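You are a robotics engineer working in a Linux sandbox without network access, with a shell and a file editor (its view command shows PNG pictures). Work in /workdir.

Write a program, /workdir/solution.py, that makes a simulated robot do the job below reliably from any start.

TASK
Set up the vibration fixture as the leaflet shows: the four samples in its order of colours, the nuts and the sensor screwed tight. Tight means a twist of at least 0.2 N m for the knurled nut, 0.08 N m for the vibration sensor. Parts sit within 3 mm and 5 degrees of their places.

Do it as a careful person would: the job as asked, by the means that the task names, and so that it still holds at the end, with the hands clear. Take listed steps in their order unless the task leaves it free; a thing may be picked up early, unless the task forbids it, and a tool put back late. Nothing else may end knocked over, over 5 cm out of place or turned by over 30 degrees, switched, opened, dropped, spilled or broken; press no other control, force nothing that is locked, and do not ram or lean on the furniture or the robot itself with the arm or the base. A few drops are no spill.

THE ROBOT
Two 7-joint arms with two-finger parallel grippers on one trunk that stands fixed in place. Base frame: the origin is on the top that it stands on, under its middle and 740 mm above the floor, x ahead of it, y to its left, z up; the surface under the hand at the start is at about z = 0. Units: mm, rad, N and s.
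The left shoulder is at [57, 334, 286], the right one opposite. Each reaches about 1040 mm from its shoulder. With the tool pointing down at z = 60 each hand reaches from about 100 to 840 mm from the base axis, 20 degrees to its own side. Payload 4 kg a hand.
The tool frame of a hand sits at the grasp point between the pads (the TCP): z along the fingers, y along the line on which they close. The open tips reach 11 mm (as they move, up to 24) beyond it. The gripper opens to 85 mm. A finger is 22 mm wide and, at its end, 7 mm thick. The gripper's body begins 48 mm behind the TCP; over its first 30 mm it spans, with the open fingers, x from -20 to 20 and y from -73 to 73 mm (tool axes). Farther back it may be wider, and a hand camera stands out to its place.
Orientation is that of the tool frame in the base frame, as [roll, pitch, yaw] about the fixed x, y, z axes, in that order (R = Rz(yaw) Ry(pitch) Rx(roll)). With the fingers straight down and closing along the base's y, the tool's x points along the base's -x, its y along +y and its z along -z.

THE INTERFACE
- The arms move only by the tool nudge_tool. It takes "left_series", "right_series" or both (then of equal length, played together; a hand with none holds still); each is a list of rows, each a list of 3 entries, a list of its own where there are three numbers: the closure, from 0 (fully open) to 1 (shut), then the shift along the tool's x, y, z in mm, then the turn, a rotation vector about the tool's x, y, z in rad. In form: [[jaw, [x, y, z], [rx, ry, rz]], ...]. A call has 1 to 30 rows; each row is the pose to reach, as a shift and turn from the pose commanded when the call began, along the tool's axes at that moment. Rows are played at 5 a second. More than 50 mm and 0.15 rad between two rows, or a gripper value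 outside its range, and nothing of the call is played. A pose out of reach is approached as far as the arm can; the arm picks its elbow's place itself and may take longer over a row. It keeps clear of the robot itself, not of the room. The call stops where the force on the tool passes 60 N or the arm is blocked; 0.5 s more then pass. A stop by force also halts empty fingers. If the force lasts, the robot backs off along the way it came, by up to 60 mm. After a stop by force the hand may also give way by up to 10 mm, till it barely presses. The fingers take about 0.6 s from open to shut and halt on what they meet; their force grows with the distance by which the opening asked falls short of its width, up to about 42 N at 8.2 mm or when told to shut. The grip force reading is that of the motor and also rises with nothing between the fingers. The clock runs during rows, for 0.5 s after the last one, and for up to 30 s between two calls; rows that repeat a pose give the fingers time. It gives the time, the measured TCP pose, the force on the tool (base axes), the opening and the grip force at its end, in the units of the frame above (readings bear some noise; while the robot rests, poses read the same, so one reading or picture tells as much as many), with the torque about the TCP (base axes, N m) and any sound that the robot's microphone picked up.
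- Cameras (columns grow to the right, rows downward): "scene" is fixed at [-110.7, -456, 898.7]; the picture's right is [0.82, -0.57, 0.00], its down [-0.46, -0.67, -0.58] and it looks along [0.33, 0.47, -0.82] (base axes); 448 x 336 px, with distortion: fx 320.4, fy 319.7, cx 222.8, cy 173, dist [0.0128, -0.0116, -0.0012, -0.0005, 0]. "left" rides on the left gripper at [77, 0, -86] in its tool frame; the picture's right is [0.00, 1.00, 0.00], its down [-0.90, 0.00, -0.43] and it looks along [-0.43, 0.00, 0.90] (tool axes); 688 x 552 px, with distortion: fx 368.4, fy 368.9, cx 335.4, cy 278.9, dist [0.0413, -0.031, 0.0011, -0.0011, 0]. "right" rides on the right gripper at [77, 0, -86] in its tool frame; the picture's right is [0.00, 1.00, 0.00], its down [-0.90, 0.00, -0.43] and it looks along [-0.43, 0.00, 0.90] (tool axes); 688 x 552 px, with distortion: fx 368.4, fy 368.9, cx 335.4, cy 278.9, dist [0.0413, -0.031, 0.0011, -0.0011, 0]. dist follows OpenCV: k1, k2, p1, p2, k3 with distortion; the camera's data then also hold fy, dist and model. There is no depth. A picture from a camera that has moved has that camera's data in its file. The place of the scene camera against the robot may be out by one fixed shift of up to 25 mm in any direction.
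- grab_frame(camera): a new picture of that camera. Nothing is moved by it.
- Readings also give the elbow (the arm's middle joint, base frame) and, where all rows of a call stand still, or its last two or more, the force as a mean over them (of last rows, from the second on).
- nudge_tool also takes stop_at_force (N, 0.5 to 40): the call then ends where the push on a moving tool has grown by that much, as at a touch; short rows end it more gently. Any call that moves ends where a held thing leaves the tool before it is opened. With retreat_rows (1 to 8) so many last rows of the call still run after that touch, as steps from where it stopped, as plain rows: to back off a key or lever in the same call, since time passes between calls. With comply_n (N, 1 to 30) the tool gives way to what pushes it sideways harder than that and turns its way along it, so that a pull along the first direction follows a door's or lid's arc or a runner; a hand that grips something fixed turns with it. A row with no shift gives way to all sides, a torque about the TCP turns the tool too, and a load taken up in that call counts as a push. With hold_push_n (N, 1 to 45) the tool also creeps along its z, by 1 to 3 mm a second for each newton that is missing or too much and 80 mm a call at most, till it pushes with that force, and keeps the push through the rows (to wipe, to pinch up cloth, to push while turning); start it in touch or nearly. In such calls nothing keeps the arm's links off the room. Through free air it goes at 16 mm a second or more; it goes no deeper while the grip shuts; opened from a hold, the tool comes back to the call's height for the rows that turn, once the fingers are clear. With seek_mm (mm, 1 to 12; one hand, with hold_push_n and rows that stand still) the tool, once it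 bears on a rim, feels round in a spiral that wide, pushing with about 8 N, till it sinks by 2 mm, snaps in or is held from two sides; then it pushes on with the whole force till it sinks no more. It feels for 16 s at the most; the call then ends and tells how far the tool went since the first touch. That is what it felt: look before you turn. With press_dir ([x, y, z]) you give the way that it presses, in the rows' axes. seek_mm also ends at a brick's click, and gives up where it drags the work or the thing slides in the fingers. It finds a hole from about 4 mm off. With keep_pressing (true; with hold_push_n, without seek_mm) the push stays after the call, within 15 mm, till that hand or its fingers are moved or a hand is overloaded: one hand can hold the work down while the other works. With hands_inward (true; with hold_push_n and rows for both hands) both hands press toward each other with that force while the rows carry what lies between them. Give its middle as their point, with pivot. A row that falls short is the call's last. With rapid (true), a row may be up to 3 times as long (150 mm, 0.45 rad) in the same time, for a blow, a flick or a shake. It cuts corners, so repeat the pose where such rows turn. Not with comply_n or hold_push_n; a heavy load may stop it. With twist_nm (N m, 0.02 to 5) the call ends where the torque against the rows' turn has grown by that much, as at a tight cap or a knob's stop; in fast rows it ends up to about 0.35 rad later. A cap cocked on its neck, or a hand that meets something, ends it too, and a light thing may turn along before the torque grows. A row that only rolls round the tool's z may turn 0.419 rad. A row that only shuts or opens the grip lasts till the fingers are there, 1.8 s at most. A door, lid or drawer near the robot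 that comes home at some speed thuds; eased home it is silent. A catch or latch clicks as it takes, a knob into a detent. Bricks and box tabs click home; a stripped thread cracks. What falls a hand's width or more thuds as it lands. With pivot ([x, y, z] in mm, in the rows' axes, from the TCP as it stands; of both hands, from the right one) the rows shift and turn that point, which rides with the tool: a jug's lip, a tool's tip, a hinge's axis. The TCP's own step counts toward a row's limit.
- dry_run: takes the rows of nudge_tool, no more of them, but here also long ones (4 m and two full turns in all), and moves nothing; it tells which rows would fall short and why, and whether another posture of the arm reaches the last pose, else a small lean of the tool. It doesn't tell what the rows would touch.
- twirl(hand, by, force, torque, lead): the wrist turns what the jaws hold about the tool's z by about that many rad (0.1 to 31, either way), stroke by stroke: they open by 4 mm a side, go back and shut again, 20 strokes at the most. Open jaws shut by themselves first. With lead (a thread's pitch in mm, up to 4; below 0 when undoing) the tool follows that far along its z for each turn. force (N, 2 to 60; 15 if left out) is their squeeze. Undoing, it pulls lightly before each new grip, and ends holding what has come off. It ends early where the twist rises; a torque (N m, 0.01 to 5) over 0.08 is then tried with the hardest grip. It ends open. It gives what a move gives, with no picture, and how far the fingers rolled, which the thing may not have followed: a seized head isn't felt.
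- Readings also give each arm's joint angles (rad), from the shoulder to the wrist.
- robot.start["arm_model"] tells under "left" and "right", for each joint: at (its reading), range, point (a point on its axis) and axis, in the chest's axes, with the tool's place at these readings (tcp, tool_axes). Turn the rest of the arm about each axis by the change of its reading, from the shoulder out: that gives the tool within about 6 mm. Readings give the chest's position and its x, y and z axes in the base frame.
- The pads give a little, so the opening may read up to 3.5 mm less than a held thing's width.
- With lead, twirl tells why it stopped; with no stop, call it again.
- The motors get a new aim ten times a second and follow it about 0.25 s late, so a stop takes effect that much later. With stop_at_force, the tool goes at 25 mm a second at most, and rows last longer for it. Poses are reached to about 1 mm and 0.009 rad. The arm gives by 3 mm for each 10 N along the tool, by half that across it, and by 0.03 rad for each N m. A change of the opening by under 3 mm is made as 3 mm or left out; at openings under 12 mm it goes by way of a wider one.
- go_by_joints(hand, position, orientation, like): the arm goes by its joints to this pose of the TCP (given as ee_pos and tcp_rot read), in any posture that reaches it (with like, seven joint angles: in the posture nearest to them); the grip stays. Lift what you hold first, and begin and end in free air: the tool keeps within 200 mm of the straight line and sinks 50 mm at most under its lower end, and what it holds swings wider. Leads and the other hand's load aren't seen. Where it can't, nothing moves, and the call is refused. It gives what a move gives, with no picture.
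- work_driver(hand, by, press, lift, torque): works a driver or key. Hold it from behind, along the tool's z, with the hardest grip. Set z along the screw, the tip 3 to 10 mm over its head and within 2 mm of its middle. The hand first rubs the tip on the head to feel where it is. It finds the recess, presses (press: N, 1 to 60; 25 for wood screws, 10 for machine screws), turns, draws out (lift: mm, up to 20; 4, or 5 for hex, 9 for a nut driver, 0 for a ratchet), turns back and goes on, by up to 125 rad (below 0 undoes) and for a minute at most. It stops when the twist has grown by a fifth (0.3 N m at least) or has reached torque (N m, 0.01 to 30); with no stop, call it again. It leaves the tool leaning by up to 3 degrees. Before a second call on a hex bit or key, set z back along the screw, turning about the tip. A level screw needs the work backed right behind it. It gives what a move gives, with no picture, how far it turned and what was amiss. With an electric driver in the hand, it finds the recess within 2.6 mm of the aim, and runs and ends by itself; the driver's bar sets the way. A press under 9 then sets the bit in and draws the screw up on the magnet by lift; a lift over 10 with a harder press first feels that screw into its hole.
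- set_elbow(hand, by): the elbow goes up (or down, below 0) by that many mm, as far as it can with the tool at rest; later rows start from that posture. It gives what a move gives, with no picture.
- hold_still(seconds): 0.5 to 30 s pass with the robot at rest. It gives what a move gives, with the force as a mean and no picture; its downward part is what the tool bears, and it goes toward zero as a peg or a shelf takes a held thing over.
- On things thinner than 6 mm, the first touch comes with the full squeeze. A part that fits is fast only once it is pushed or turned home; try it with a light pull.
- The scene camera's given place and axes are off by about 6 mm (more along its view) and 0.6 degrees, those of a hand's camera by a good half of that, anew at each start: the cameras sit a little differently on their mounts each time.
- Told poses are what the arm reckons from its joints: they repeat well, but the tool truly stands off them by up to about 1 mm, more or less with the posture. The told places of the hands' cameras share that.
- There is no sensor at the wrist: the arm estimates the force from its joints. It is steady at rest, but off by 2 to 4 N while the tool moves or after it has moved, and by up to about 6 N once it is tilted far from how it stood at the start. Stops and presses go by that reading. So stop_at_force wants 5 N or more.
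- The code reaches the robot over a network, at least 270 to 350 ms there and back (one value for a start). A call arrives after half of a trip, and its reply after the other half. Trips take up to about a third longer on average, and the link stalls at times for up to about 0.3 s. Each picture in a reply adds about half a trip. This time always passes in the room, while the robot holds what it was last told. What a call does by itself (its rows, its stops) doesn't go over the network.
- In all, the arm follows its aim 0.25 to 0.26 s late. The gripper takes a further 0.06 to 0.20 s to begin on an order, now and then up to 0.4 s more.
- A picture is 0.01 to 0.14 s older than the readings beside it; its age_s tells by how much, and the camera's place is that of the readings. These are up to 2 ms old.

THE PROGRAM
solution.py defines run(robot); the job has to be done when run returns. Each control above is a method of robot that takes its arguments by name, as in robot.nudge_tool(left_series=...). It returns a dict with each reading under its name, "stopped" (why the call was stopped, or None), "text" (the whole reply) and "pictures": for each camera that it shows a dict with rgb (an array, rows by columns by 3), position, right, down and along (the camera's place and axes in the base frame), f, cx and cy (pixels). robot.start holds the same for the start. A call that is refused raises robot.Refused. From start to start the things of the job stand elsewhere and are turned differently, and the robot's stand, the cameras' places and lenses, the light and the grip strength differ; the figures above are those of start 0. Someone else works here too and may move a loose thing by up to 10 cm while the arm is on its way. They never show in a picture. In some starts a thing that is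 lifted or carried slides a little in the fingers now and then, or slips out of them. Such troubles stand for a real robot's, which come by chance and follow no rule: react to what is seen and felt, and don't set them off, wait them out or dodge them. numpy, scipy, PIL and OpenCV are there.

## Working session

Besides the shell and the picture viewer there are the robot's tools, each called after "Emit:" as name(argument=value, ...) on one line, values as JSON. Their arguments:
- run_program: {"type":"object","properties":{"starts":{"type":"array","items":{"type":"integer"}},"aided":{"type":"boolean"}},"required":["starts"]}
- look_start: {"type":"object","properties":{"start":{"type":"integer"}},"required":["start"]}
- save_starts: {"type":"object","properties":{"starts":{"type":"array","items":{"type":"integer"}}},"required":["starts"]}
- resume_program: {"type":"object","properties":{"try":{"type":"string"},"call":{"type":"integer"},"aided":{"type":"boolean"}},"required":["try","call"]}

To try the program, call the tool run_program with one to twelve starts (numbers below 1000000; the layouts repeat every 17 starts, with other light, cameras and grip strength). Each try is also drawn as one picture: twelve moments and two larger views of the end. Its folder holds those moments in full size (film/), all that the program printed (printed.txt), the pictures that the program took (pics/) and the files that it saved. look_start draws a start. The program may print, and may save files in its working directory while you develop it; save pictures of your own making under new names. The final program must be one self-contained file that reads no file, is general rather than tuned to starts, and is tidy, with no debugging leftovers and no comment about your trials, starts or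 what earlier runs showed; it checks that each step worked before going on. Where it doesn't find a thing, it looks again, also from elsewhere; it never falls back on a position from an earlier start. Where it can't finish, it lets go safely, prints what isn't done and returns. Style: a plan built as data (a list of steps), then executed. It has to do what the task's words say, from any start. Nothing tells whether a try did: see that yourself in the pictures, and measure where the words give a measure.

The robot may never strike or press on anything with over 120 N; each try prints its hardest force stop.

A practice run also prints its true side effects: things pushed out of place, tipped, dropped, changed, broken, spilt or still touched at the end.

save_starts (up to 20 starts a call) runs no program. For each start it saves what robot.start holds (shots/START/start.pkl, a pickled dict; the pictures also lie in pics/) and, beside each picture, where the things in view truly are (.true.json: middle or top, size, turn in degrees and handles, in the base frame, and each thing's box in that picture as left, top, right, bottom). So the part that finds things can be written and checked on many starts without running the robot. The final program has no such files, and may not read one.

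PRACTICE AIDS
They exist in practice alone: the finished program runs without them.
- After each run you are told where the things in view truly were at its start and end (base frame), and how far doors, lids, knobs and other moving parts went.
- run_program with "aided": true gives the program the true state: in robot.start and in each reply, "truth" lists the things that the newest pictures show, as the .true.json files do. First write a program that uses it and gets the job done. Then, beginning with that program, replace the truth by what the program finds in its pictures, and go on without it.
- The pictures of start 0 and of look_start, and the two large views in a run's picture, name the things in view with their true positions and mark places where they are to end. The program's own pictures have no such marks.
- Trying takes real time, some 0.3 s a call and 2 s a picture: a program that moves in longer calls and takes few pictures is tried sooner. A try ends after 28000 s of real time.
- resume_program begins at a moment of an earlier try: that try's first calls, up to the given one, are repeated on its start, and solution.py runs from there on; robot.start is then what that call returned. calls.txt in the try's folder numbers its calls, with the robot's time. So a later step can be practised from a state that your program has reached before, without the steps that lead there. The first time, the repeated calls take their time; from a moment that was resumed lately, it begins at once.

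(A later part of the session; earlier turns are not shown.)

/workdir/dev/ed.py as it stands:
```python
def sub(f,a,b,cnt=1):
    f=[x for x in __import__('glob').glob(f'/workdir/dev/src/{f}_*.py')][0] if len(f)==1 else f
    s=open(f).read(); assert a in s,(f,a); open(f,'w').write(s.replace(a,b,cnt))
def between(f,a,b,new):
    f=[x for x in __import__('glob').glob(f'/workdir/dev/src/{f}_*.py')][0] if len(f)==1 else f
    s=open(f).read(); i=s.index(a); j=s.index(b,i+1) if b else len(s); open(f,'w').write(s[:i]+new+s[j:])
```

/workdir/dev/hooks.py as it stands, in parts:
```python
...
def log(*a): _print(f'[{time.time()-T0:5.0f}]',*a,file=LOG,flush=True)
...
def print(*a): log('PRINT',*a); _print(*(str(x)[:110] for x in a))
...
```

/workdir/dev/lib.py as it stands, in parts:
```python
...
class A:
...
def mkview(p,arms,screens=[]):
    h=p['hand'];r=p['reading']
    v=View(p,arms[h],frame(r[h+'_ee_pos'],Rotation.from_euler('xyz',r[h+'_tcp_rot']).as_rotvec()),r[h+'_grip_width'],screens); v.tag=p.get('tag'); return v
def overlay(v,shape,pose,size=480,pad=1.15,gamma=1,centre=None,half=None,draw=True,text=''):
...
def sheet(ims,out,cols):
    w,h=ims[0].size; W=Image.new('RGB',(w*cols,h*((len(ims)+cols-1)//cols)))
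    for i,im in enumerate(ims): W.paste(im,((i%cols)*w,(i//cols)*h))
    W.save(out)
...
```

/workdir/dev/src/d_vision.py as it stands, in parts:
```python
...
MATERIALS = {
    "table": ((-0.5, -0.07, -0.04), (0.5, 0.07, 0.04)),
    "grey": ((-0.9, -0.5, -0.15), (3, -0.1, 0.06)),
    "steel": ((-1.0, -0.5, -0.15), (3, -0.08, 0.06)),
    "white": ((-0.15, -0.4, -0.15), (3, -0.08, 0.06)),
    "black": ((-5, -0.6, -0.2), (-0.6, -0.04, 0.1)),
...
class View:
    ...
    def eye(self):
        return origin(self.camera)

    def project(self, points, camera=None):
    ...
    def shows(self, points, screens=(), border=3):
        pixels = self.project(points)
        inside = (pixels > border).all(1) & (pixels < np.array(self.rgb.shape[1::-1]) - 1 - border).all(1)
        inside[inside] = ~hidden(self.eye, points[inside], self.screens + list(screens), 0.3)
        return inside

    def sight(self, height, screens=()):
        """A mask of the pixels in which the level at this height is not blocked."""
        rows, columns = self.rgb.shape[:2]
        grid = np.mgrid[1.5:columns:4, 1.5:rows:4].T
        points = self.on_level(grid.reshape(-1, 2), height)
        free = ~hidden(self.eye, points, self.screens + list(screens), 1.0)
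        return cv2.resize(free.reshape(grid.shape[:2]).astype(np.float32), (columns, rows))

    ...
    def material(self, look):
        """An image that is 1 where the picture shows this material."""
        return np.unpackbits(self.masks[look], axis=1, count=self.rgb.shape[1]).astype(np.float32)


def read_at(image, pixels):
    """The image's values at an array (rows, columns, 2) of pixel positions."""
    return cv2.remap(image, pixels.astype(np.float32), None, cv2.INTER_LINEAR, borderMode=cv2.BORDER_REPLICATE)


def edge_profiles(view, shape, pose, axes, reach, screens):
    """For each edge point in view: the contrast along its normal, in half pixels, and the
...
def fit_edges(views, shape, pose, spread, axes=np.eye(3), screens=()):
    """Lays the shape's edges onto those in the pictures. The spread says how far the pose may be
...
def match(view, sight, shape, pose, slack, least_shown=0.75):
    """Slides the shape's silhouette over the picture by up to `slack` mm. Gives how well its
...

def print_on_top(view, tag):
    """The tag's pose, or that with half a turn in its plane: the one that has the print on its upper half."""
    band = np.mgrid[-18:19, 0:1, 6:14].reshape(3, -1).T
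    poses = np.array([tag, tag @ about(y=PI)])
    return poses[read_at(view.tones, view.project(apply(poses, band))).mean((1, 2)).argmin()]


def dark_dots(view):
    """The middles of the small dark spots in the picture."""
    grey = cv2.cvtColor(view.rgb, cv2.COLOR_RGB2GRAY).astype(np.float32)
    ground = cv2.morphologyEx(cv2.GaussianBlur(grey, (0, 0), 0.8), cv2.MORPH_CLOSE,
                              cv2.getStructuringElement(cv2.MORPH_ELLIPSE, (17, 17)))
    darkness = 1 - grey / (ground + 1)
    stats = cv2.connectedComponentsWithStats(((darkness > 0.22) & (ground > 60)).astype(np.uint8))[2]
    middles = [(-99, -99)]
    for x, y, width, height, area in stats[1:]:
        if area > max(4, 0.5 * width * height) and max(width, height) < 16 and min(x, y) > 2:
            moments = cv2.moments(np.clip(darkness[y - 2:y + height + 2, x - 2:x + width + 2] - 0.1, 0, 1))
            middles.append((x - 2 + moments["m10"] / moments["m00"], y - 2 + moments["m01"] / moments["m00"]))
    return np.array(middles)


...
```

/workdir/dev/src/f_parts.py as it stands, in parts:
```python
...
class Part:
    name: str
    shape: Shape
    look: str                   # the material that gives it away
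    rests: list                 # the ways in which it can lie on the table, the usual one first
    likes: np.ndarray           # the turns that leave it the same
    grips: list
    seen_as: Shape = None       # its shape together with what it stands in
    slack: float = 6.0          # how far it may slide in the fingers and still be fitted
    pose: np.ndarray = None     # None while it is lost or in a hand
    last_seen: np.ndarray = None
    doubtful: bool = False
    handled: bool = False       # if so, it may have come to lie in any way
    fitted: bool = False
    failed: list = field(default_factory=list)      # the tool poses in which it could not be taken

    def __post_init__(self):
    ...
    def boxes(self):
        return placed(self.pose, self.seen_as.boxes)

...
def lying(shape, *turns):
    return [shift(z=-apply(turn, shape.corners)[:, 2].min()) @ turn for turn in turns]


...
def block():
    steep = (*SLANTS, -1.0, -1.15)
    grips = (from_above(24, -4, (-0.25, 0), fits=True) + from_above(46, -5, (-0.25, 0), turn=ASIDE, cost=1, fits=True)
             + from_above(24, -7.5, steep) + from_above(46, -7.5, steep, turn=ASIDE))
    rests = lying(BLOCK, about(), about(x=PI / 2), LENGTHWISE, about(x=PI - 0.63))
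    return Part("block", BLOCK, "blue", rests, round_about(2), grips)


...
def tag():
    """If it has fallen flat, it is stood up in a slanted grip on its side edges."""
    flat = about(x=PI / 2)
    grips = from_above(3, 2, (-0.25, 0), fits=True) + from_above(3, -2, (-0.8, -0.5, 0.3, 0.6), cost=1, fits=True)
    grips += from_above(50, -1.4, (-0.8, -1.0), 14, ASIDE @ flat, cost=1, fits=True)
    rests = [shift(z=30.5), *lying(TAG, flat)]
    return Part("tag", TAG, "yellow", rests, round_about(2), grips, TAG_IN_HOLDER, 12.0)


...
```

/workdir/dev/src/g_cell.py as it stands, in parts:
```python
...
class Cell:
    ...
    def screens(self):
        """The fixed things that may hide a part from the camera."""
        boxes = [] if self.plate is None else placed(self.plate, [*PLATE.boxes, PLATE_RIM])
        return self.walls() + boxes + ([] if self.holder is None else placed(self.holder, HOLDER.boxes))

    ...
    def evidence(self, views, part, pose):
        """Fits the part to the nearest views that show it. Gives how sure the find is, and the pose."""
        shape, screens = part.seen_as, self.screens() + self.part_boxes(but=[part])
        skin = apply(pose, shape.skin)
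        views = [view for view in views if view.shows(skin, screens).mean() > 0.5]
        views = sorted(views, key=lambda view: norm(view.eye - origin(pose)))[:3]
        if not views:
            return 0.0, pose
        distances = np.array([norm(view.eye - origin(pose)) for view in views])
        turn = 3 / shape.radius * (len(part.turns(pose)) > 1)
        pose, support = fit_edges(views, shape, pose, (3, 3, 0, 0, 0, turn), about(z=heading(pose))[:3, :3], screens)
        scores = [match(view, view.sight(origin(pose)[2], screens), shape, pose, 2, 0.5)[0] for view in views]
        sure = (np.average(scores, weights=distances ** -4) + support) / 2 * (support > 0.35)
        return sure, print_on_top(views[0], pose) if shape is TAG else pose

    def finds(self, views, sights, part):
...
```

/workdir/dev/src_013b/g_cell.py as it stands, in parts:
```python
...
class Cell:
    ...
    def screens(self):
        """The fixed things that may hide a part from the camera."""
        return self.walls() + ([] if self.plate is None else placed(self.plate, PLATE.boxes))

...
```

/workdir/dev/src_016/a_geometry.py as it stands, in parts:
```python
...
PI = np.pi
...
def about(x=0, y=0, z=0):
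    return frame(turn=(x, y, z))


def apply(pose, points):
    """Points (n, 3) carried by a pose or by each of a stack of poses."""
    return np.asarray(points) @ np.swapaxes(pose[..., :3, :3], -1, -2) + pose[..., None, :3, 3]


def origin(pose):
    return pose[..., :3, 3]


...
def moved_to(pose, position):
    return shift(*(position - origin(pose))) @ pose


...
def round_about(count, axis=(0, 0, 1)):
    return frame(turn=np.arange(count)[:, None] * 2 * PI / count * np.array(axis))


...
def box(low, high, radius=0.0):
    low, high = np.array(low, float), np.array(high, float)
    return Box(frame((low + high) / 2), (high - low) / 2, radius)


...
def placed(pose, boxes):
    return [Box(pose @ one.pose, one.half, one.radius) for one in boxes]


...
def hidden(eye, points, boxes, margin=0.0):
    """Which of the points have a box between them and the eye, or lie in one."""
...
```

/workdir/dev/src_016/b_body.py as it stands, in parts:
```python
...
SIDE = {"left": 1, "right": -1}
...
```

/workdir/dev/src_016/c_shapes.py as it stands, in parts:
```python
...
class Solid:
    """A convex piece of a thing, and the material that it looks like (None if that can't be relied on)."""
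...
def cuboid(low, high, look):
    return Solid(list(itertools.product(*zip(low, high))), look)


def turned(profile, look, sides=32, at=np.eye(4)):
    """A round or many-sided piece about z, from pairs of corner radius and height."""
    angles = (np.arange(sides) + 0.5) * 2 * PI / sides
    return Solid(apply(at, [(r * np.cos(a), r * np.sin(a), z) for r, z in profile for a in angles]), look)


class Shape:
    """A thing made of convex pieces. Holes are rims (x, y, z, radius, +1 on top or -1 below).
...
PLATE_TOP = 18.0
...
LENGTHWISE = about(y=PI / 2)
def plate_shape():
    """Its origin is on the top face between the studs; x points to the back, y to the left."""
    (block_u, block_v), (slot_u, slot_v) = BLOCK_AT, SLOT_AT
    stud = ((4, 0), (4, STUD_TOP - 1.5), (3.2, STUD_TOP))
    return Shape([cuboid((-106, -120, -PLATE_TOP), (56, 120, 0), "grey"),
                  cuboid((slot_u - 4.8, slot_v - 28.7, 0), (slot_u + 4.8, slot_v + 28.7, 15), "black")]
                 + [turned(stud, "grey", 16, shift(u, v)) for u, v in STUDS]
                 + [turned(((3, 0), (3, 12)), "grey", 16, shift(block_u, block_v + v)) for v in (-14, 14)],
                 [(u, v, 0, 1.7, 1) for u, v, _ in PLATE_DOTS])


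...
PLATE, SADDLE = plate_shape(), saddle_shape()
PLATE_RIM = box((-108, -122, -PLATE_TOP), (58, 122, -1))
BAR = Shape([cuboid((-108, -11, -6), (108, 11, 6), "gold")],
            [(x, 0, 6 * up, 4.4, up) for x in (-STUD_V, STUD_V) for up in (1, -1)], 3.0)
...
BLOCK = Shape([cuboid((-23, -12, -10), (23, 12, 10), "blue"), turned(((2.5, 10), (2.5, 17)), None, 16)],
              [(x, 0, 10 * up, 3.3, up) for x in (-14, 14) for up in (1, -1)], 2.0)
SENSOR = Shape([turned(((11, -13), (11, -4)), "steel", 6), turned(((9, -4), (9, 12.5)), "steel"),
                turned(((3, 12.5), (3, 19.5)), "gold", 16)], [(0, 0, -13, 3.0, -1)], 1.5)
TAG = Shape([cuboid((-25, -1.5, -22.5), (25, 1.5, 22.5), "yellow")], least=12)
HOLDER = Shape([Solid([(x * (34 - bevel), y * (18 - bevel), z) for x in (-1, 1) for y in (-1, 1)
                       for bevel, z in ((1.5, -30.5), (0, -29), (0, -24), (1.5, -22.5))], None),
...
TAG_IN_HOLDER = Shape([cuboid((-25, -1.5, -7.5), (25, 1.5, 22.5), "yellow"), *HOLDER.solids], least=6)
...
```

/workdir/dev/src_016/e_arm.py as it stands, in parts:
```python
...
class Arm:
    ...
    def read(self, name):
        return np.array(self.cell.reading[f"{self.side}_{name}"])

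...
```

View /workdir/dev/m1.png

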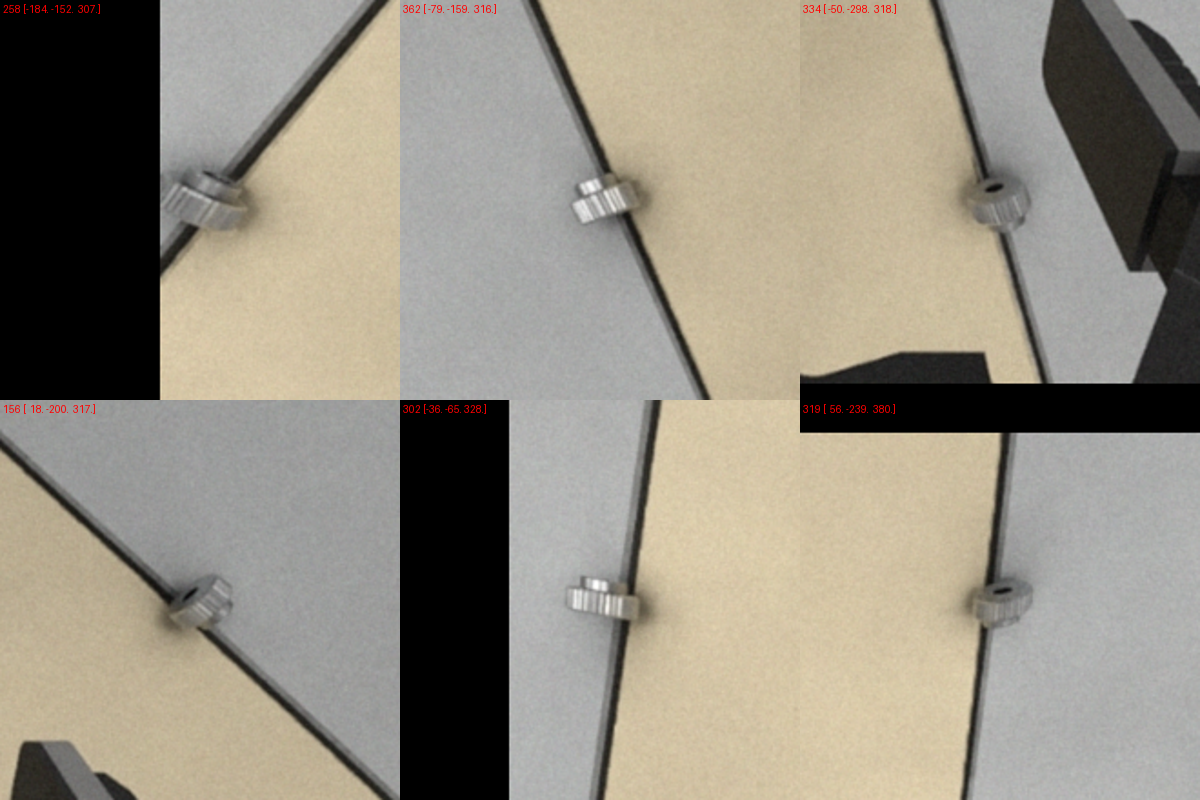

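```bash
cd /workdir && cat > dev/t4.py <<'EOF'
exec(open('dev/lib.py').read())
MATERIALS['dull']=((-3,-0.55,-0.2),(3,-0.06,0.1))
def blk(look): return Shape([cuboid((-23,-12,-10),(23,12,10),"blue"),turned(((2.5,10),(2.5,17)),look,16)],[(x,0,10*up,3.3,up) for x in(-14,14) for up in(1,-1)],2.0)
for run in ('017_start7','015_start3','015_start8','015_start2','017_start2','017_start3'):
    P=pickle.load(open(f'/workdir/runs/{run}/pics.pkl','rb')); F=pickle.load(open(f'/workdir/runs/{run}/fits.pkl','rb')); arms={h:A(h) for h in SIDE}
    def view(i):
        p=dict(P[i],rgb=cv2.imdecode(P[i]['png'],cv2.IMREAD_UNCHANGED)); arms[p['hand']].mount=p['mount']; return mkview(p,arms)
    for h in SIDE: view(next(i for i,p in enumerate(P) if p['hand']==h)).masks
    for i in sorted({f[0] for f in F if f[1]=='BLOCK' and f[5][0]==3})[:7]:
        f=max([f for f in F if f[0]==i and f[1]=='BLOCK'],key=lambda f:f[4]); v=view(i); s=v.sight(10)
        t=[t['tilt'] for t in P[i]['truth'] if 'block' in t['name']]
        print(run,i,t,round(f[4],2),{look:[round(match(v,s,blk(look),q,2,0.5)[0],2) for q in(f[3],f[3]@about(x=PI))] for look in(None,'grey','dull')})
EOF
python3 dev/t4.py
```

```text
017_start7 165 [0] 0.94 {None: [0.84, 0.84], 'grey': [0.8, 0.84], 'dull': [0.8, 0.84]}
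017_start7 168 [90] 0.9 {None: [0.87, 0.87], 'grey': [0.78, 0.83], 'dull': [0.78, 0.85]}
017_start7 169 [90] 0.88 {None: [0.86, 0.86], 'grey': [0.74, 0.82], 'dull': [0.74, 0.85]}
017_start7 173 [90] 0.87 {None: [0.93, 0.93], 'grey': [0.93, 0.93], 'dull': [0.93, 0.93]}
017_start7 177 [180] 0.63 {None: [0.95, 0.95], 'grey': [0.81, 0.95], 'dull': [0.81, 0.95]}
017_start7 179 [180] 0.85 {None: [0.96, 0.96], 'grey': [0.84, 0.96], 'dull': [0.84, 0.96]}
017_start7 180 [180] 0.63 {None: [0.96, 0.96], 'grey': [0.8, 0.96], 'dull': [0.8, 0.96]}
015_start3 47 [0] 0.97 {None: [0.82, 0.82], 'grey': [0.81, 0.82], 'dull': [0.82, 0.82]}
015_start3 50 [90] 0.92 {None: [0.91, 0.91], 'grey': [0.8, 0.84], 'dull': [0.79, 0.86]}
015_start3 51 [90] 0.82 {None: [0.95, 0.95], 'grey': [0.83, 0.84], 'dull': [0.82, 0.88]}
015_start3 52 [90] 0.8 {None: [0.96, 0.96], 'grey': [0.83, 0.86], 'dull': [0.82, 0.88]}
015_start3 53 [90] 0.81 {None: [0.96, 0.96], 'grey': [0.83, 0.86], 'dull': [0.83, 0.87]}
015_start3 54 [90] 0.84 {None: [0.96, 0.96], 'grey': [0.83, 0.86], 'dull': [0.83, 0.87]}
015_start8 60 [0] 0.98 {None: [0.8, 0.8], 'grey': [0.81, 0.8], 'dull': [0.82, 0.8]}
015_start8 63 [90] 0.78 {None: [0.86, 0.86], 'grey': [0.81, 0.24], 'dull': [0.82, 0.23]}
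015_start8 64 [90] 0.94 {None: [0.8, 0.8], 'grey': [0.76, 0.0], 'dull': [0.77, -0.02]}
015_start8 68 [0] 0.98 {None: [0.81, 0.81], 'grey': [0.8, 0.81], 'dull': [0.81, 0.81]}
015_start2 85 [0] 0.99 {None: [0.86, 0.86], 'grey': [0.86, 0.86], 'dull': [0.85, 0.86]}
015_start2 88 [90] 0.89 {None: [0.8, 0.8], 'grey': [0.74, 0.75], 'dull': [0.76, 0.74]}
015_start2 89 [90] 0.97 {None: [0.88, 0.88], 'grey': [0.88, 0.88], 'dull': [0.88, 0.88]}
015_start2 90 [90] 1.0 {None: [0.92, 0.92], 'grey': [0.84, 0.81], 'dull': [0.85, 0.8]}
015_start2 91 [90] 0.94 {None: [0.88, 0.88], 'grey': [0.88, 0.88], 'dull': [0.88, 0.88]}
015_start2 95 [0] 0.95 {None: [0.88, 0.88], 'grey': [0.85, 0.88], 'dull': [0.86, 0.88]}
017_start2 170 [0] 0.99 {None: [0.85, 0.85], 'grey': [0.87, 0.85], 'dull': [0.87, 0.85]}
017_start3 165 [0] 0.96 {None: [0.84, 0.84], 'grey': [0.81, 0.84], 'dull': [0.82, 0.84]}
```

```bash
cd /workdir && cat > dev/t.py <<'EOF'
exec(open('dev/ed.py').read())
between('d','def print_on_top(','def dark_dots','''def mark_shows(view, part, pose):
    """Whether the picture shows the part's mark at this pose (1) or that it is not there (-1); 0 if it is hidden."""
    points = apply(pose, part.mark)
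    points = points[view.shows(points, placed(pose, part.shape.boxes[:1]))]
    if len(points) < 0.3 * len(part.mark):
        return 0.0
    plain = read_at(view.material(part.look) + view.material("table"), view.project(points)[None])
    return np.clip(10 * (0.85 - plain.mean()), -1, 1)


''')
sub('g','''        return sure, print_on_top(views[0], pose) if shape is TAG else pose
''','''        if part.handled and part.mark is not None:
            poses = pose, moved_to(about(z=PI) @ pose, origin(pose))
            marks = [np.mean([mark_shows(view, part, one) for view in views]) for one in poses]
            return sure + 0.1 * max(marks), poses[np.argmax(marks)]
        return sure, pose
''')
sub('f','''    slack: float = 6.0 ''','''    mark: np.ndarray = None     # points on the little that tells its top from its bottom
    slack: float = 6.0 ''')
sub('f','''    rests = lying(BLOCK, about(), about(x=PI / 2), LENGTHWISE, about(x=PI - 0.63))
    return Part("block", BLOCK, "blue", rests, round_about(2), grips)''','''    rests = lying(BLOCK, about(), about(x=PI / 2), LENGTHWISE, about(x=PI - 0.63), about(x=PI))
    return Part("block", BLOCK, "blue", rests, round_about(2), grips, mark=np.mgrid[-1:2, -1:2, 12:17].reshape(3, -1).T)''')
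sub('f','''    return Part("tag", TAG, "yellow", rests, round_about(2), grips, TAG_IN_HOLDER, 12.0)''','''    lettering = np.mgrid[-18:19, -2:3:4, 7:13].reshape(3, -1).T
    return Part("tag", TAG, "yellow", rests, round_about(2), grips, TAG_IN_HOLDER, lettering, 12.0)''')
EOF
python3 dev/t.py; cat > dev/t4.py <<'EOF'
exec(open('dev/lib.py').read())
for run in ('017_start7','015_start3','015_start8','015_start2','017_start2','017_start3'):
    P=pickle.load(open(f'/workdir/runs/{run}/pics.pkl','rb')); F=pickle.load(open(f'/workdir/runs/{run}/fits.pkl','rb')); arms={h:A(h) for h in SIDE}
    def view(i):
        p=dict(P[i],rgb=cv2.imdecode(P[i]['png'],cv2.IMREAD_UNCHANGED)); arms[p['hand']].mount=p['mount']; return mkview(p,arms)
    for h in SIDE: view(next(i for i,p in enumerate(P) if p['hand']==h)).masks
    for name,part in (('BLOCK',block()),('TAG',tag())):
      for i in sorted({f[0] for f in F if f[1]==name and f[5][0]==3})[:7]:
        f=max([f for f in F if f[0]==i and f[1]==name],key=lambda f:f[4]); v=view(i)
        t=[t['tilt'] for t in P[i]['truth'] if ('block' if name=='BLOCK' else 'lot') in t['name']]; out=[]
        for q in (f[3],moved_to(about(z=PI)@f[3],origin(f[3]))):
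            pts=apply(q,part.mark); pts=pts[v.shows(pts,placed(q,part.shape.boxes[:1]))]
            out.append((round(len(pts)/len(part.mark),1),round(float(read_at(v.material(part.look)+v.material('table'),v.project(pts)[None]).mean()),2)) if len(pts) else None)
        print(run,name,i,t,round(f[4],2),out)
EOF
python3 dev/t4.py
```

```text
017_start7 BLOCK 165 [0] 0.94 [(1.0, 0.0), (1.0, 0.0)]
017_start7 BLOCK 168 [90] 0.9 [(1.0, 0.71), (1.0, 0.02)]
017_start7 BLOCK 169 [90] 0.88 [(1.0, 1.0), (1.0, 0.0)]
017_start7 BLOCK 173 [90] 0.87 [(1.0, 1.0), None]
017_start7 BLOCK 177 [180] 0.63 [(1.0, 1.0), (1.0, 1.0)]
017_start7 BLOCK 179 [180] 0.85 [(1.0, 1.0), (1.0, 1.0)]
017_start7 BLOCK 180 [180] 0.63 [(1.0, 1.0), (1.0, 1.0)]
015_start3 BLOCK 47 [0] 0.97 [(1.0, 0.0), (1.0, 0.0)]
015_start3 BLOCK 50 [90] 0.92 [(1.0, 0.69), (1.0, 0.03)]
015_start3 BLOCK 51 [90] 0.82 [(1.0, 0.78), (1.0, 0.11)]
015_start3 BLOCK 52 [90] 0.8 [(1.0, 0.82), (1.0, 0.21)]
015_start3 BLOCK 53 [90] 0.81 [(1.0, 0.84), (1.0, 0.15)]
015_start3 BLOCK 54 [90] 0.84 [(1.0, 0.84), (1.0, 0.15)]
015_start3 TAG 24 [101] 1.0 [(0.5, 1.0), (0.5, 1.0)]
015_start3 TAG 25 [101] 1.0 [(0.5, 1.0), (0.5, 1.0)]
015_start3 TAG 26 [101] 1.0 [(0.5, 1.0), (0.5, 1.0)]
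015_start3 TAG 27 [101] 1.0 [(0.5, 1.0), (0.5, 1.0)]
015_start3 TAG 28 [101] 1.0 [(0.5, 1.0), (0.5, 1.0)]
015_start8 BLOCK 60 [0] 0.98 [(1.0, 0.0), (1.0, 0.0)]
015_start8 BLOCK 63 [90] 0.78 [(1.0, 0.18), (0.7, 0.08)]
015_start8 BLOCK 64 [90] 0.94 [(1.0, 0.0), (0.3, 0.0)]
015_start8 BLOCK 68 [0] 0.98 [(1.0, 0.0), (1.0, 0.0)]
015_start8 TAG 23 [90] 1.0 [(0.5, 1.0), (0.5, 1.0)]
015_start8 TAG 24 [90] 0.73 [(0.5, 1.0), (0.5, 1.0)]
015_start2 BLOCK 85 [0] 0.99 [(1.0, 0.0), (1.0, 0.0)]
015_start2 BLOCK 88 [90] 0.89 [(1.0, 0.18), (0.4, 0.14)]
015_start2 BLOCK 89 [90] 0.97 [None, (1.0, 0.14)]
015_start2 BLOCK 90 [90] 1.0 [(1.0, 0.21), (1.0, 0.72)]
015_start2 BLOCK 91 [90] 0.94 [(1.0, 0.14), None]
015_start2 BLOCK 95 [0] 0.95 [(1.0, 0.0), (1.0, 0.0)]
015_start2 TAG 23 [90] 0.92 [(0.5, 1.0), (0.5, 1.0)]
015_start2 TAG 24 [90] 0.91 [(0.5, 1.0), (0.5, 1.0)]
015_start2 TAG 25 [90] 0.91 [(0.5, 1.0), (0.5, 1.0)]
015_start2 TAG 26 [90] 0.94 [(0.5, 1.0), (0.5, 1.0)]
015_start2 TAG 27 [90] 0.93 [(0.5, 1.0), (0.5, 1.0)]
017_start2 BLOCK 170 [0] 0.99 [(1.0, 0.0), (1.0, 0.0)]
017_start3 BLOCK 165 [0] 0.96 [(1.0, 0.0), (1.0, 0.0)]
```

```bash
cd /workdir && cat > dev/t4.py <<'EOF'
exec(open('dev/lib.py').read())
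STUD=Shape([turned(((2.5,11),(2.5,17)),None,16)],spacing=0.4); ims=[]
for run in ('017_start7','015_start3','015_start8','015_start2','017_start2'):
    P=pickle.load(open(f'/workdir/runs/{run}/pics.pkl','rb')); F=pickle.load(open(f'/workdir/runs/{run}/fits.pkl','rb')); arms={h:A(h) for h in SIDE}
    def view(i):
        p=dict(P[i],rgb=cv2.imdecode(P[i]['png'],cv2.IMREAD_UNCHANGED)); arms[p['hand']].mount=p['mount']; return mkview(p,arms)
    for i in sorted({f[0] for f in F if f[1]=='BLOCK' and f[5][0]==3})[:7]:
        f=max([f for f in F if f[0]==i and f[1]=='BLOCK'],key=lambda f:f[4]); v=view(i)
        t=[t['tilt'] for t in P[i]['truth'] if 'block' in t['name']]; out=[]
        for q in (f[3],moved_to(about(z=PI)@f[3],origin(f[3]))):
            con,_=edge_profiles(v,STUD,q,np.eye(3),2,placed(q,BLOCK.boxes[:1]))
            out.append((len(con),np.percentile(con[:,2:-2].max(1),[30,50]).round(3).tolist() if len(con) else None))
        print(run,i,t,round(f[4],2),out)
        if t==[90] and run[-1] in '82': ims.append(overlay(v,BLOCK,f[3],260,1.4,text=f'{i}'))
sheet(ims,'dev/m1.png',6)
EOF
python3 dev/t4.py | sed 's/0000[0-9]*//g; s/9999[0-9]*//g'
```

```text
017_start7 165 [0] 0.94 [(83, [0.212, 0.217]), (84, [0.213, 0.218])]
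017_start7 168 [90] 0.9 [(43, [0.012, 0.016]), (84, [0.064, 0.093])]
017_start7 169 [90] 0.88 [(51, [0.006, 0.007]), (62, [0.102, 0.123])]
017_start7 173 [90] 0.87 [(84, [0.007, 0.009]), (0, None)]
017_start7 177 [180] 0.63 [(81, [0.006, 0.007]), (82, [0.006, 0.007])]
017_start7 179 [180] 0.85 [(73, [0.005, 0.005]), (74, [0.005, 0.005])]
017_start7 180 [180] 0.63 [(82, [0.005, 0.007]), (81, [0.005, 0.007])]
015_start3 47 [0] 0.97 [(82, [0.3, 0.318]), (81, [0.298, 0.315])]
015_start3 50 [90] 0.92 [(44, [0.015, 0.025]), (84, [0.128, 0.163])]
015_start3 51 [90] 0.82 [(84, [0.025, 0.046]), (84, [0.229, 0.259])]
015_start3 52 [90] 0.8 [(84, [0.02, 0.054]), (78, [0.176, 0.222])]
015_start3 53 [90] 0.81 [(84, [0.019, 0.048]), (84, [0.18, 0.228])]
015_start3 54 [90] 0.84 [(84, [0.022, 0.055]), (84, [0.195, 0.22])]
015_start8 60 [0] 0.98 [(81, [0.266, 0.292]), (82, [0.267, 0.293])]
015_start8 63 [90] 0.78 [(84, [0.051, 0.069]), (37, [0.015, 0.022])]
015_start8 64 [90] 0.94 [(82, [0.03, 0.038]), (25, [0.015, 0.047])]
015_start8 68 [0] 0.98 [(81, [0.201, 0.22]), (82, [0.202, 0.22])]
015_start2 85 [0] 0.99 [(81, [0.358, 0.387]), (82, [0.359, 0.387])]
015_start2 88 [90] 0.89 [(84, [0.038, 0.052]), (28, [0.012, 0.031])]
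015_start2 89 [90] 0.97 [(0, None), (82, [0.248, 0.259])]
015_start2 90 [90] 1.0 [(66, [0.103, 0.125]), (45, [0.005, 0.009])]
015_start2 91 [90] 0.94 [(84, [0.254, 0.272]), (0, None)]
015_start2 95 [0] 0.95 [(81, [0.191, 0.218]), (82, [0.191, 0.219])]
017_start2 170 [0] 0.99 [(81, [0.339, 0.349]), (82, [0.339, 0.35])]
```

View /workdir/dev/m1.png

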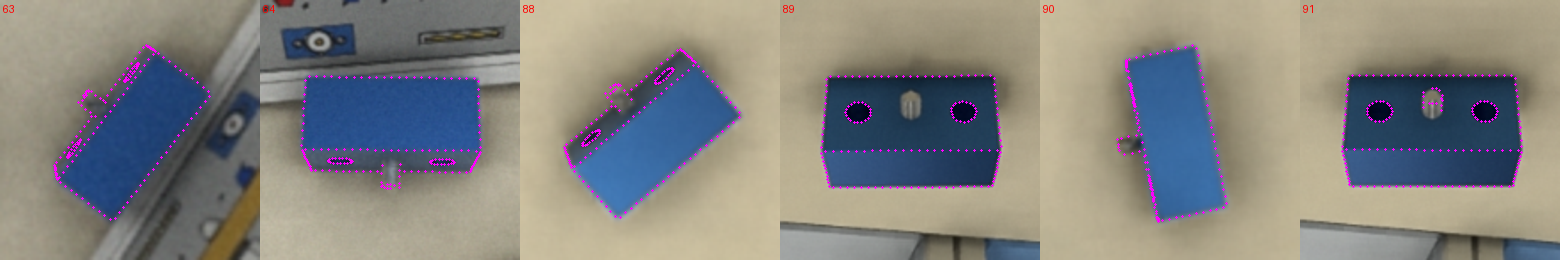

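```bash
cd /workdir && cat > dev/t.py <<'EOF'
exec(open('dev/ed.py').read())
between('d','def mark_shows(','def dark_dots','''def mark_shows(view, part, pose):
    """Whether the picture shows the part's mark at this pose (1) or that it is not there (-1); 0 if it is hidden."""
    contrast, _ = edge_profiles(view, part.mark, pose, np.eye(3), 1, placed(pose, part.shape.boxes[:1]))
    return np.log(np.percentile(contrast.max(1), 30) / 0.025 + 1e-6).clip(-1, 1) if len(contrast) > 30 else 0.0


''')
sub('f','''    mark: np.ndarray = None     # points on the little that tells its top from its bottom''','''    mark: Shape = None          # the little that tells its top from its bottom''')
sub('f','mark=np.mgrid[-1:2, -1:2, 12:17].reshape(3, -1).T)','mark=BLOCK_STUD)')
sub('f','''    lettering = np.mgrid[-18:19, -2:3:4, 7:13].reshape(3, -1).T
''','')
sub('f','TAG_IN_HOLDER, lettering, 12.0','TAG_IN_HOLDER, LETTERING, 12.0')
sub('c','SENSOR = Shape(','''BLOCK_STUD = Shape([turned(((2.5, 11), (2.5, 17)), None, 16)], spacing=0.4)
SENSOR = Shape(''')
sub('c','HOLDER = Shape(','''LETTERING = Shape([cuboid((-18, -1.9, 7), (18, 1.9, 12), None)], spacing=1.0)
HOLDER = Shape(''')
# plate bevel
sub('c','''    return Shape([cuboid((-106, -120, -PLATE_TOP), (56, 120, 0), "grey"),''','''    return Shape([bevelled((-108, -122, -PLATE_TOP), (58, 122, 0), 2.0, "grey"),''')
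sub('c','''def turned(''','''def bevelled(low, high, bevel, look):
    corners = np.array(list(itertools.product(*zip(low, high))))
    inward = bevel * np.sign(corners.mean(0) - corners)
    return Solid(np.vstack([corners + inward * others for others in 1 - np.eye(3)]), look)


def turned(''')
sub('c','''PLATE_RIM = box((-108, -122, -PLATE_TOP), (58, 122, -1))
''','')
sub('g','placed(self.plate, [*PLATE.boxes, PLATE_RIM])','placed(self.plate, PLATE.boxes)')
between('c','HOLDER = Shape(','TAG_IN_HOLDER','''HOLDER = Shape([bevelled((-34, -18, -30.5), (34, 18, -22.5), 1.5, None),
                cuboid((-28.7, -4.8, -22.5), (28.7, 4.8, -7.5), None)])
''')
EOF
python3 dev/t.py; cat > dev/t4.py <<'EOF'
exec(open('dev/lib.py').read())
H0=Shape([Solid([(x*(34-b),y*(18-b),z) for x in(-1,1) for y in(-1,1) for b,z in((1.5,-30.5),(0,-29),(0,-24),(1.5,-22.5))],None),HOLDER.solids[1]]); T0=Shape([TAG_IN_HOLDER.solids[0],*H0.solids],least=6)
for run in ('017_start7','015_start3','015_start8','015_start2','017_start2','017_start3'):
    P=pickle.load(open(f'/workdir/runs/{run}/pics.pkl','rb')); F=pickle.load(open(f'/workdir/runs/{run}/fits.pkl','rb')); arms={h:A(h) for h in SIDE}
    def view(i):
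        p=dict(P[i],rgb=cv2.imdecode(P[i]['png'],cv2.IMREAD_UNCHANGED)); arms[p['hand']].mount=p['mount']; return mkview(p,arms)
    for name,part in (('BLOCK',block()),('TAG',tag())):
      out=[]
      for i in sorted({f[0] for f in F if f[1]==name and f[5][0]==3})[:7]:
        f=max([f for f in F if f[0]==i and f[1]==name],key=lambda f:f[4]); v=view(i)
        out.append((i,*[round(float(mark_shows(v,part,q)),1) for q in (f[3],moved_to(about(z=PI)@f[3],origin(f[3])))]))
      print(run,name,out)
    print('  holder',[(f[0],*[round(fit_edges([view(f[0])],s,f[2],f[5],f[6])[1],2) for s in(T0,TAG_IN_HOLDER)]) for f in F if f[1]=='TAG_IN_HOLDER'])
EOF
python3 dev/t4.py | sed 's/np.float64//g'
```

```text
017_start7 BLOCK [(165, 1.0, 1.0), (168, -0.7, 0.9), (169, -1.0, 1.0), (173, -1.0, 0.0), (177, -1.0, -1.0), (179, -1.0, -1.0), (180, -1.0, -1.0)]
017_start7 TAG []
  holder []
015_start3 BLOCK [(47, 1.0, 1.0), (50, -0.5, 1.0), (51, 0.0, 1.0), (52, -0.2, 1.0), (53, -0.3, 1.0), (54, -0.1, 1.0)]
015_start3 TAG [(24, 1.0, -1.0), (25, 1.0, -1.0), (26, 1.0, -1.0), (27, 1.0, -1.0), (28, 1.0, -1.0)]
  holder [(21, (0.8), (0.9)), (21, (0.8), (0.9)), (22, (0.81), (0.84))]
015_start8 BLOCK [(60, 1.0, 1.0), (63, 0.7, -0.5), (64, 0.2, 0.0), (68, 1.0, 1.0)]
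015_start8 TAG [(23, -1.0, 1.0), (24, -1.0, 1.0)]
  holder [(20, (0.82), (0.82)), (20, (0.82), (0.83)), (21, (0.77), (0.82))]
015_start2 BLOCK [(85, 1.0, 1.0), (88, 0.4, -0.8), (89, 0.0, 1.0), (90, 1.0, -1.0), (91, 1.0, 0.0), (95, 1.0, 1.0)]
015_start2 TAG [(23, -1.0, 1.0), (24, -1.0, 1.0), (25, -1.0, 1.0), (26, -1.0, 1.0), (27, -1.0, 1.0)]
  holder [(20, (0.9), (0.86)), (20, (0.9), (0.86)), (21, (0.88), (0.89))]
017_start2 BLOCK [(170, 1.0, 1.0)]
017_start2 TAG []
  holder [(202, (0.83), (0.82)), (202, (0.82), (0.82)), (203, (0.8), (0.81))]
017_start3 BLOCK [(165, 1.0, 1.0)]
017_start3 TAG []
  holder [(199, (0.82), (0.83)), (199, (0.82), (0.84)), (200, (0.8), (0.82))]
```

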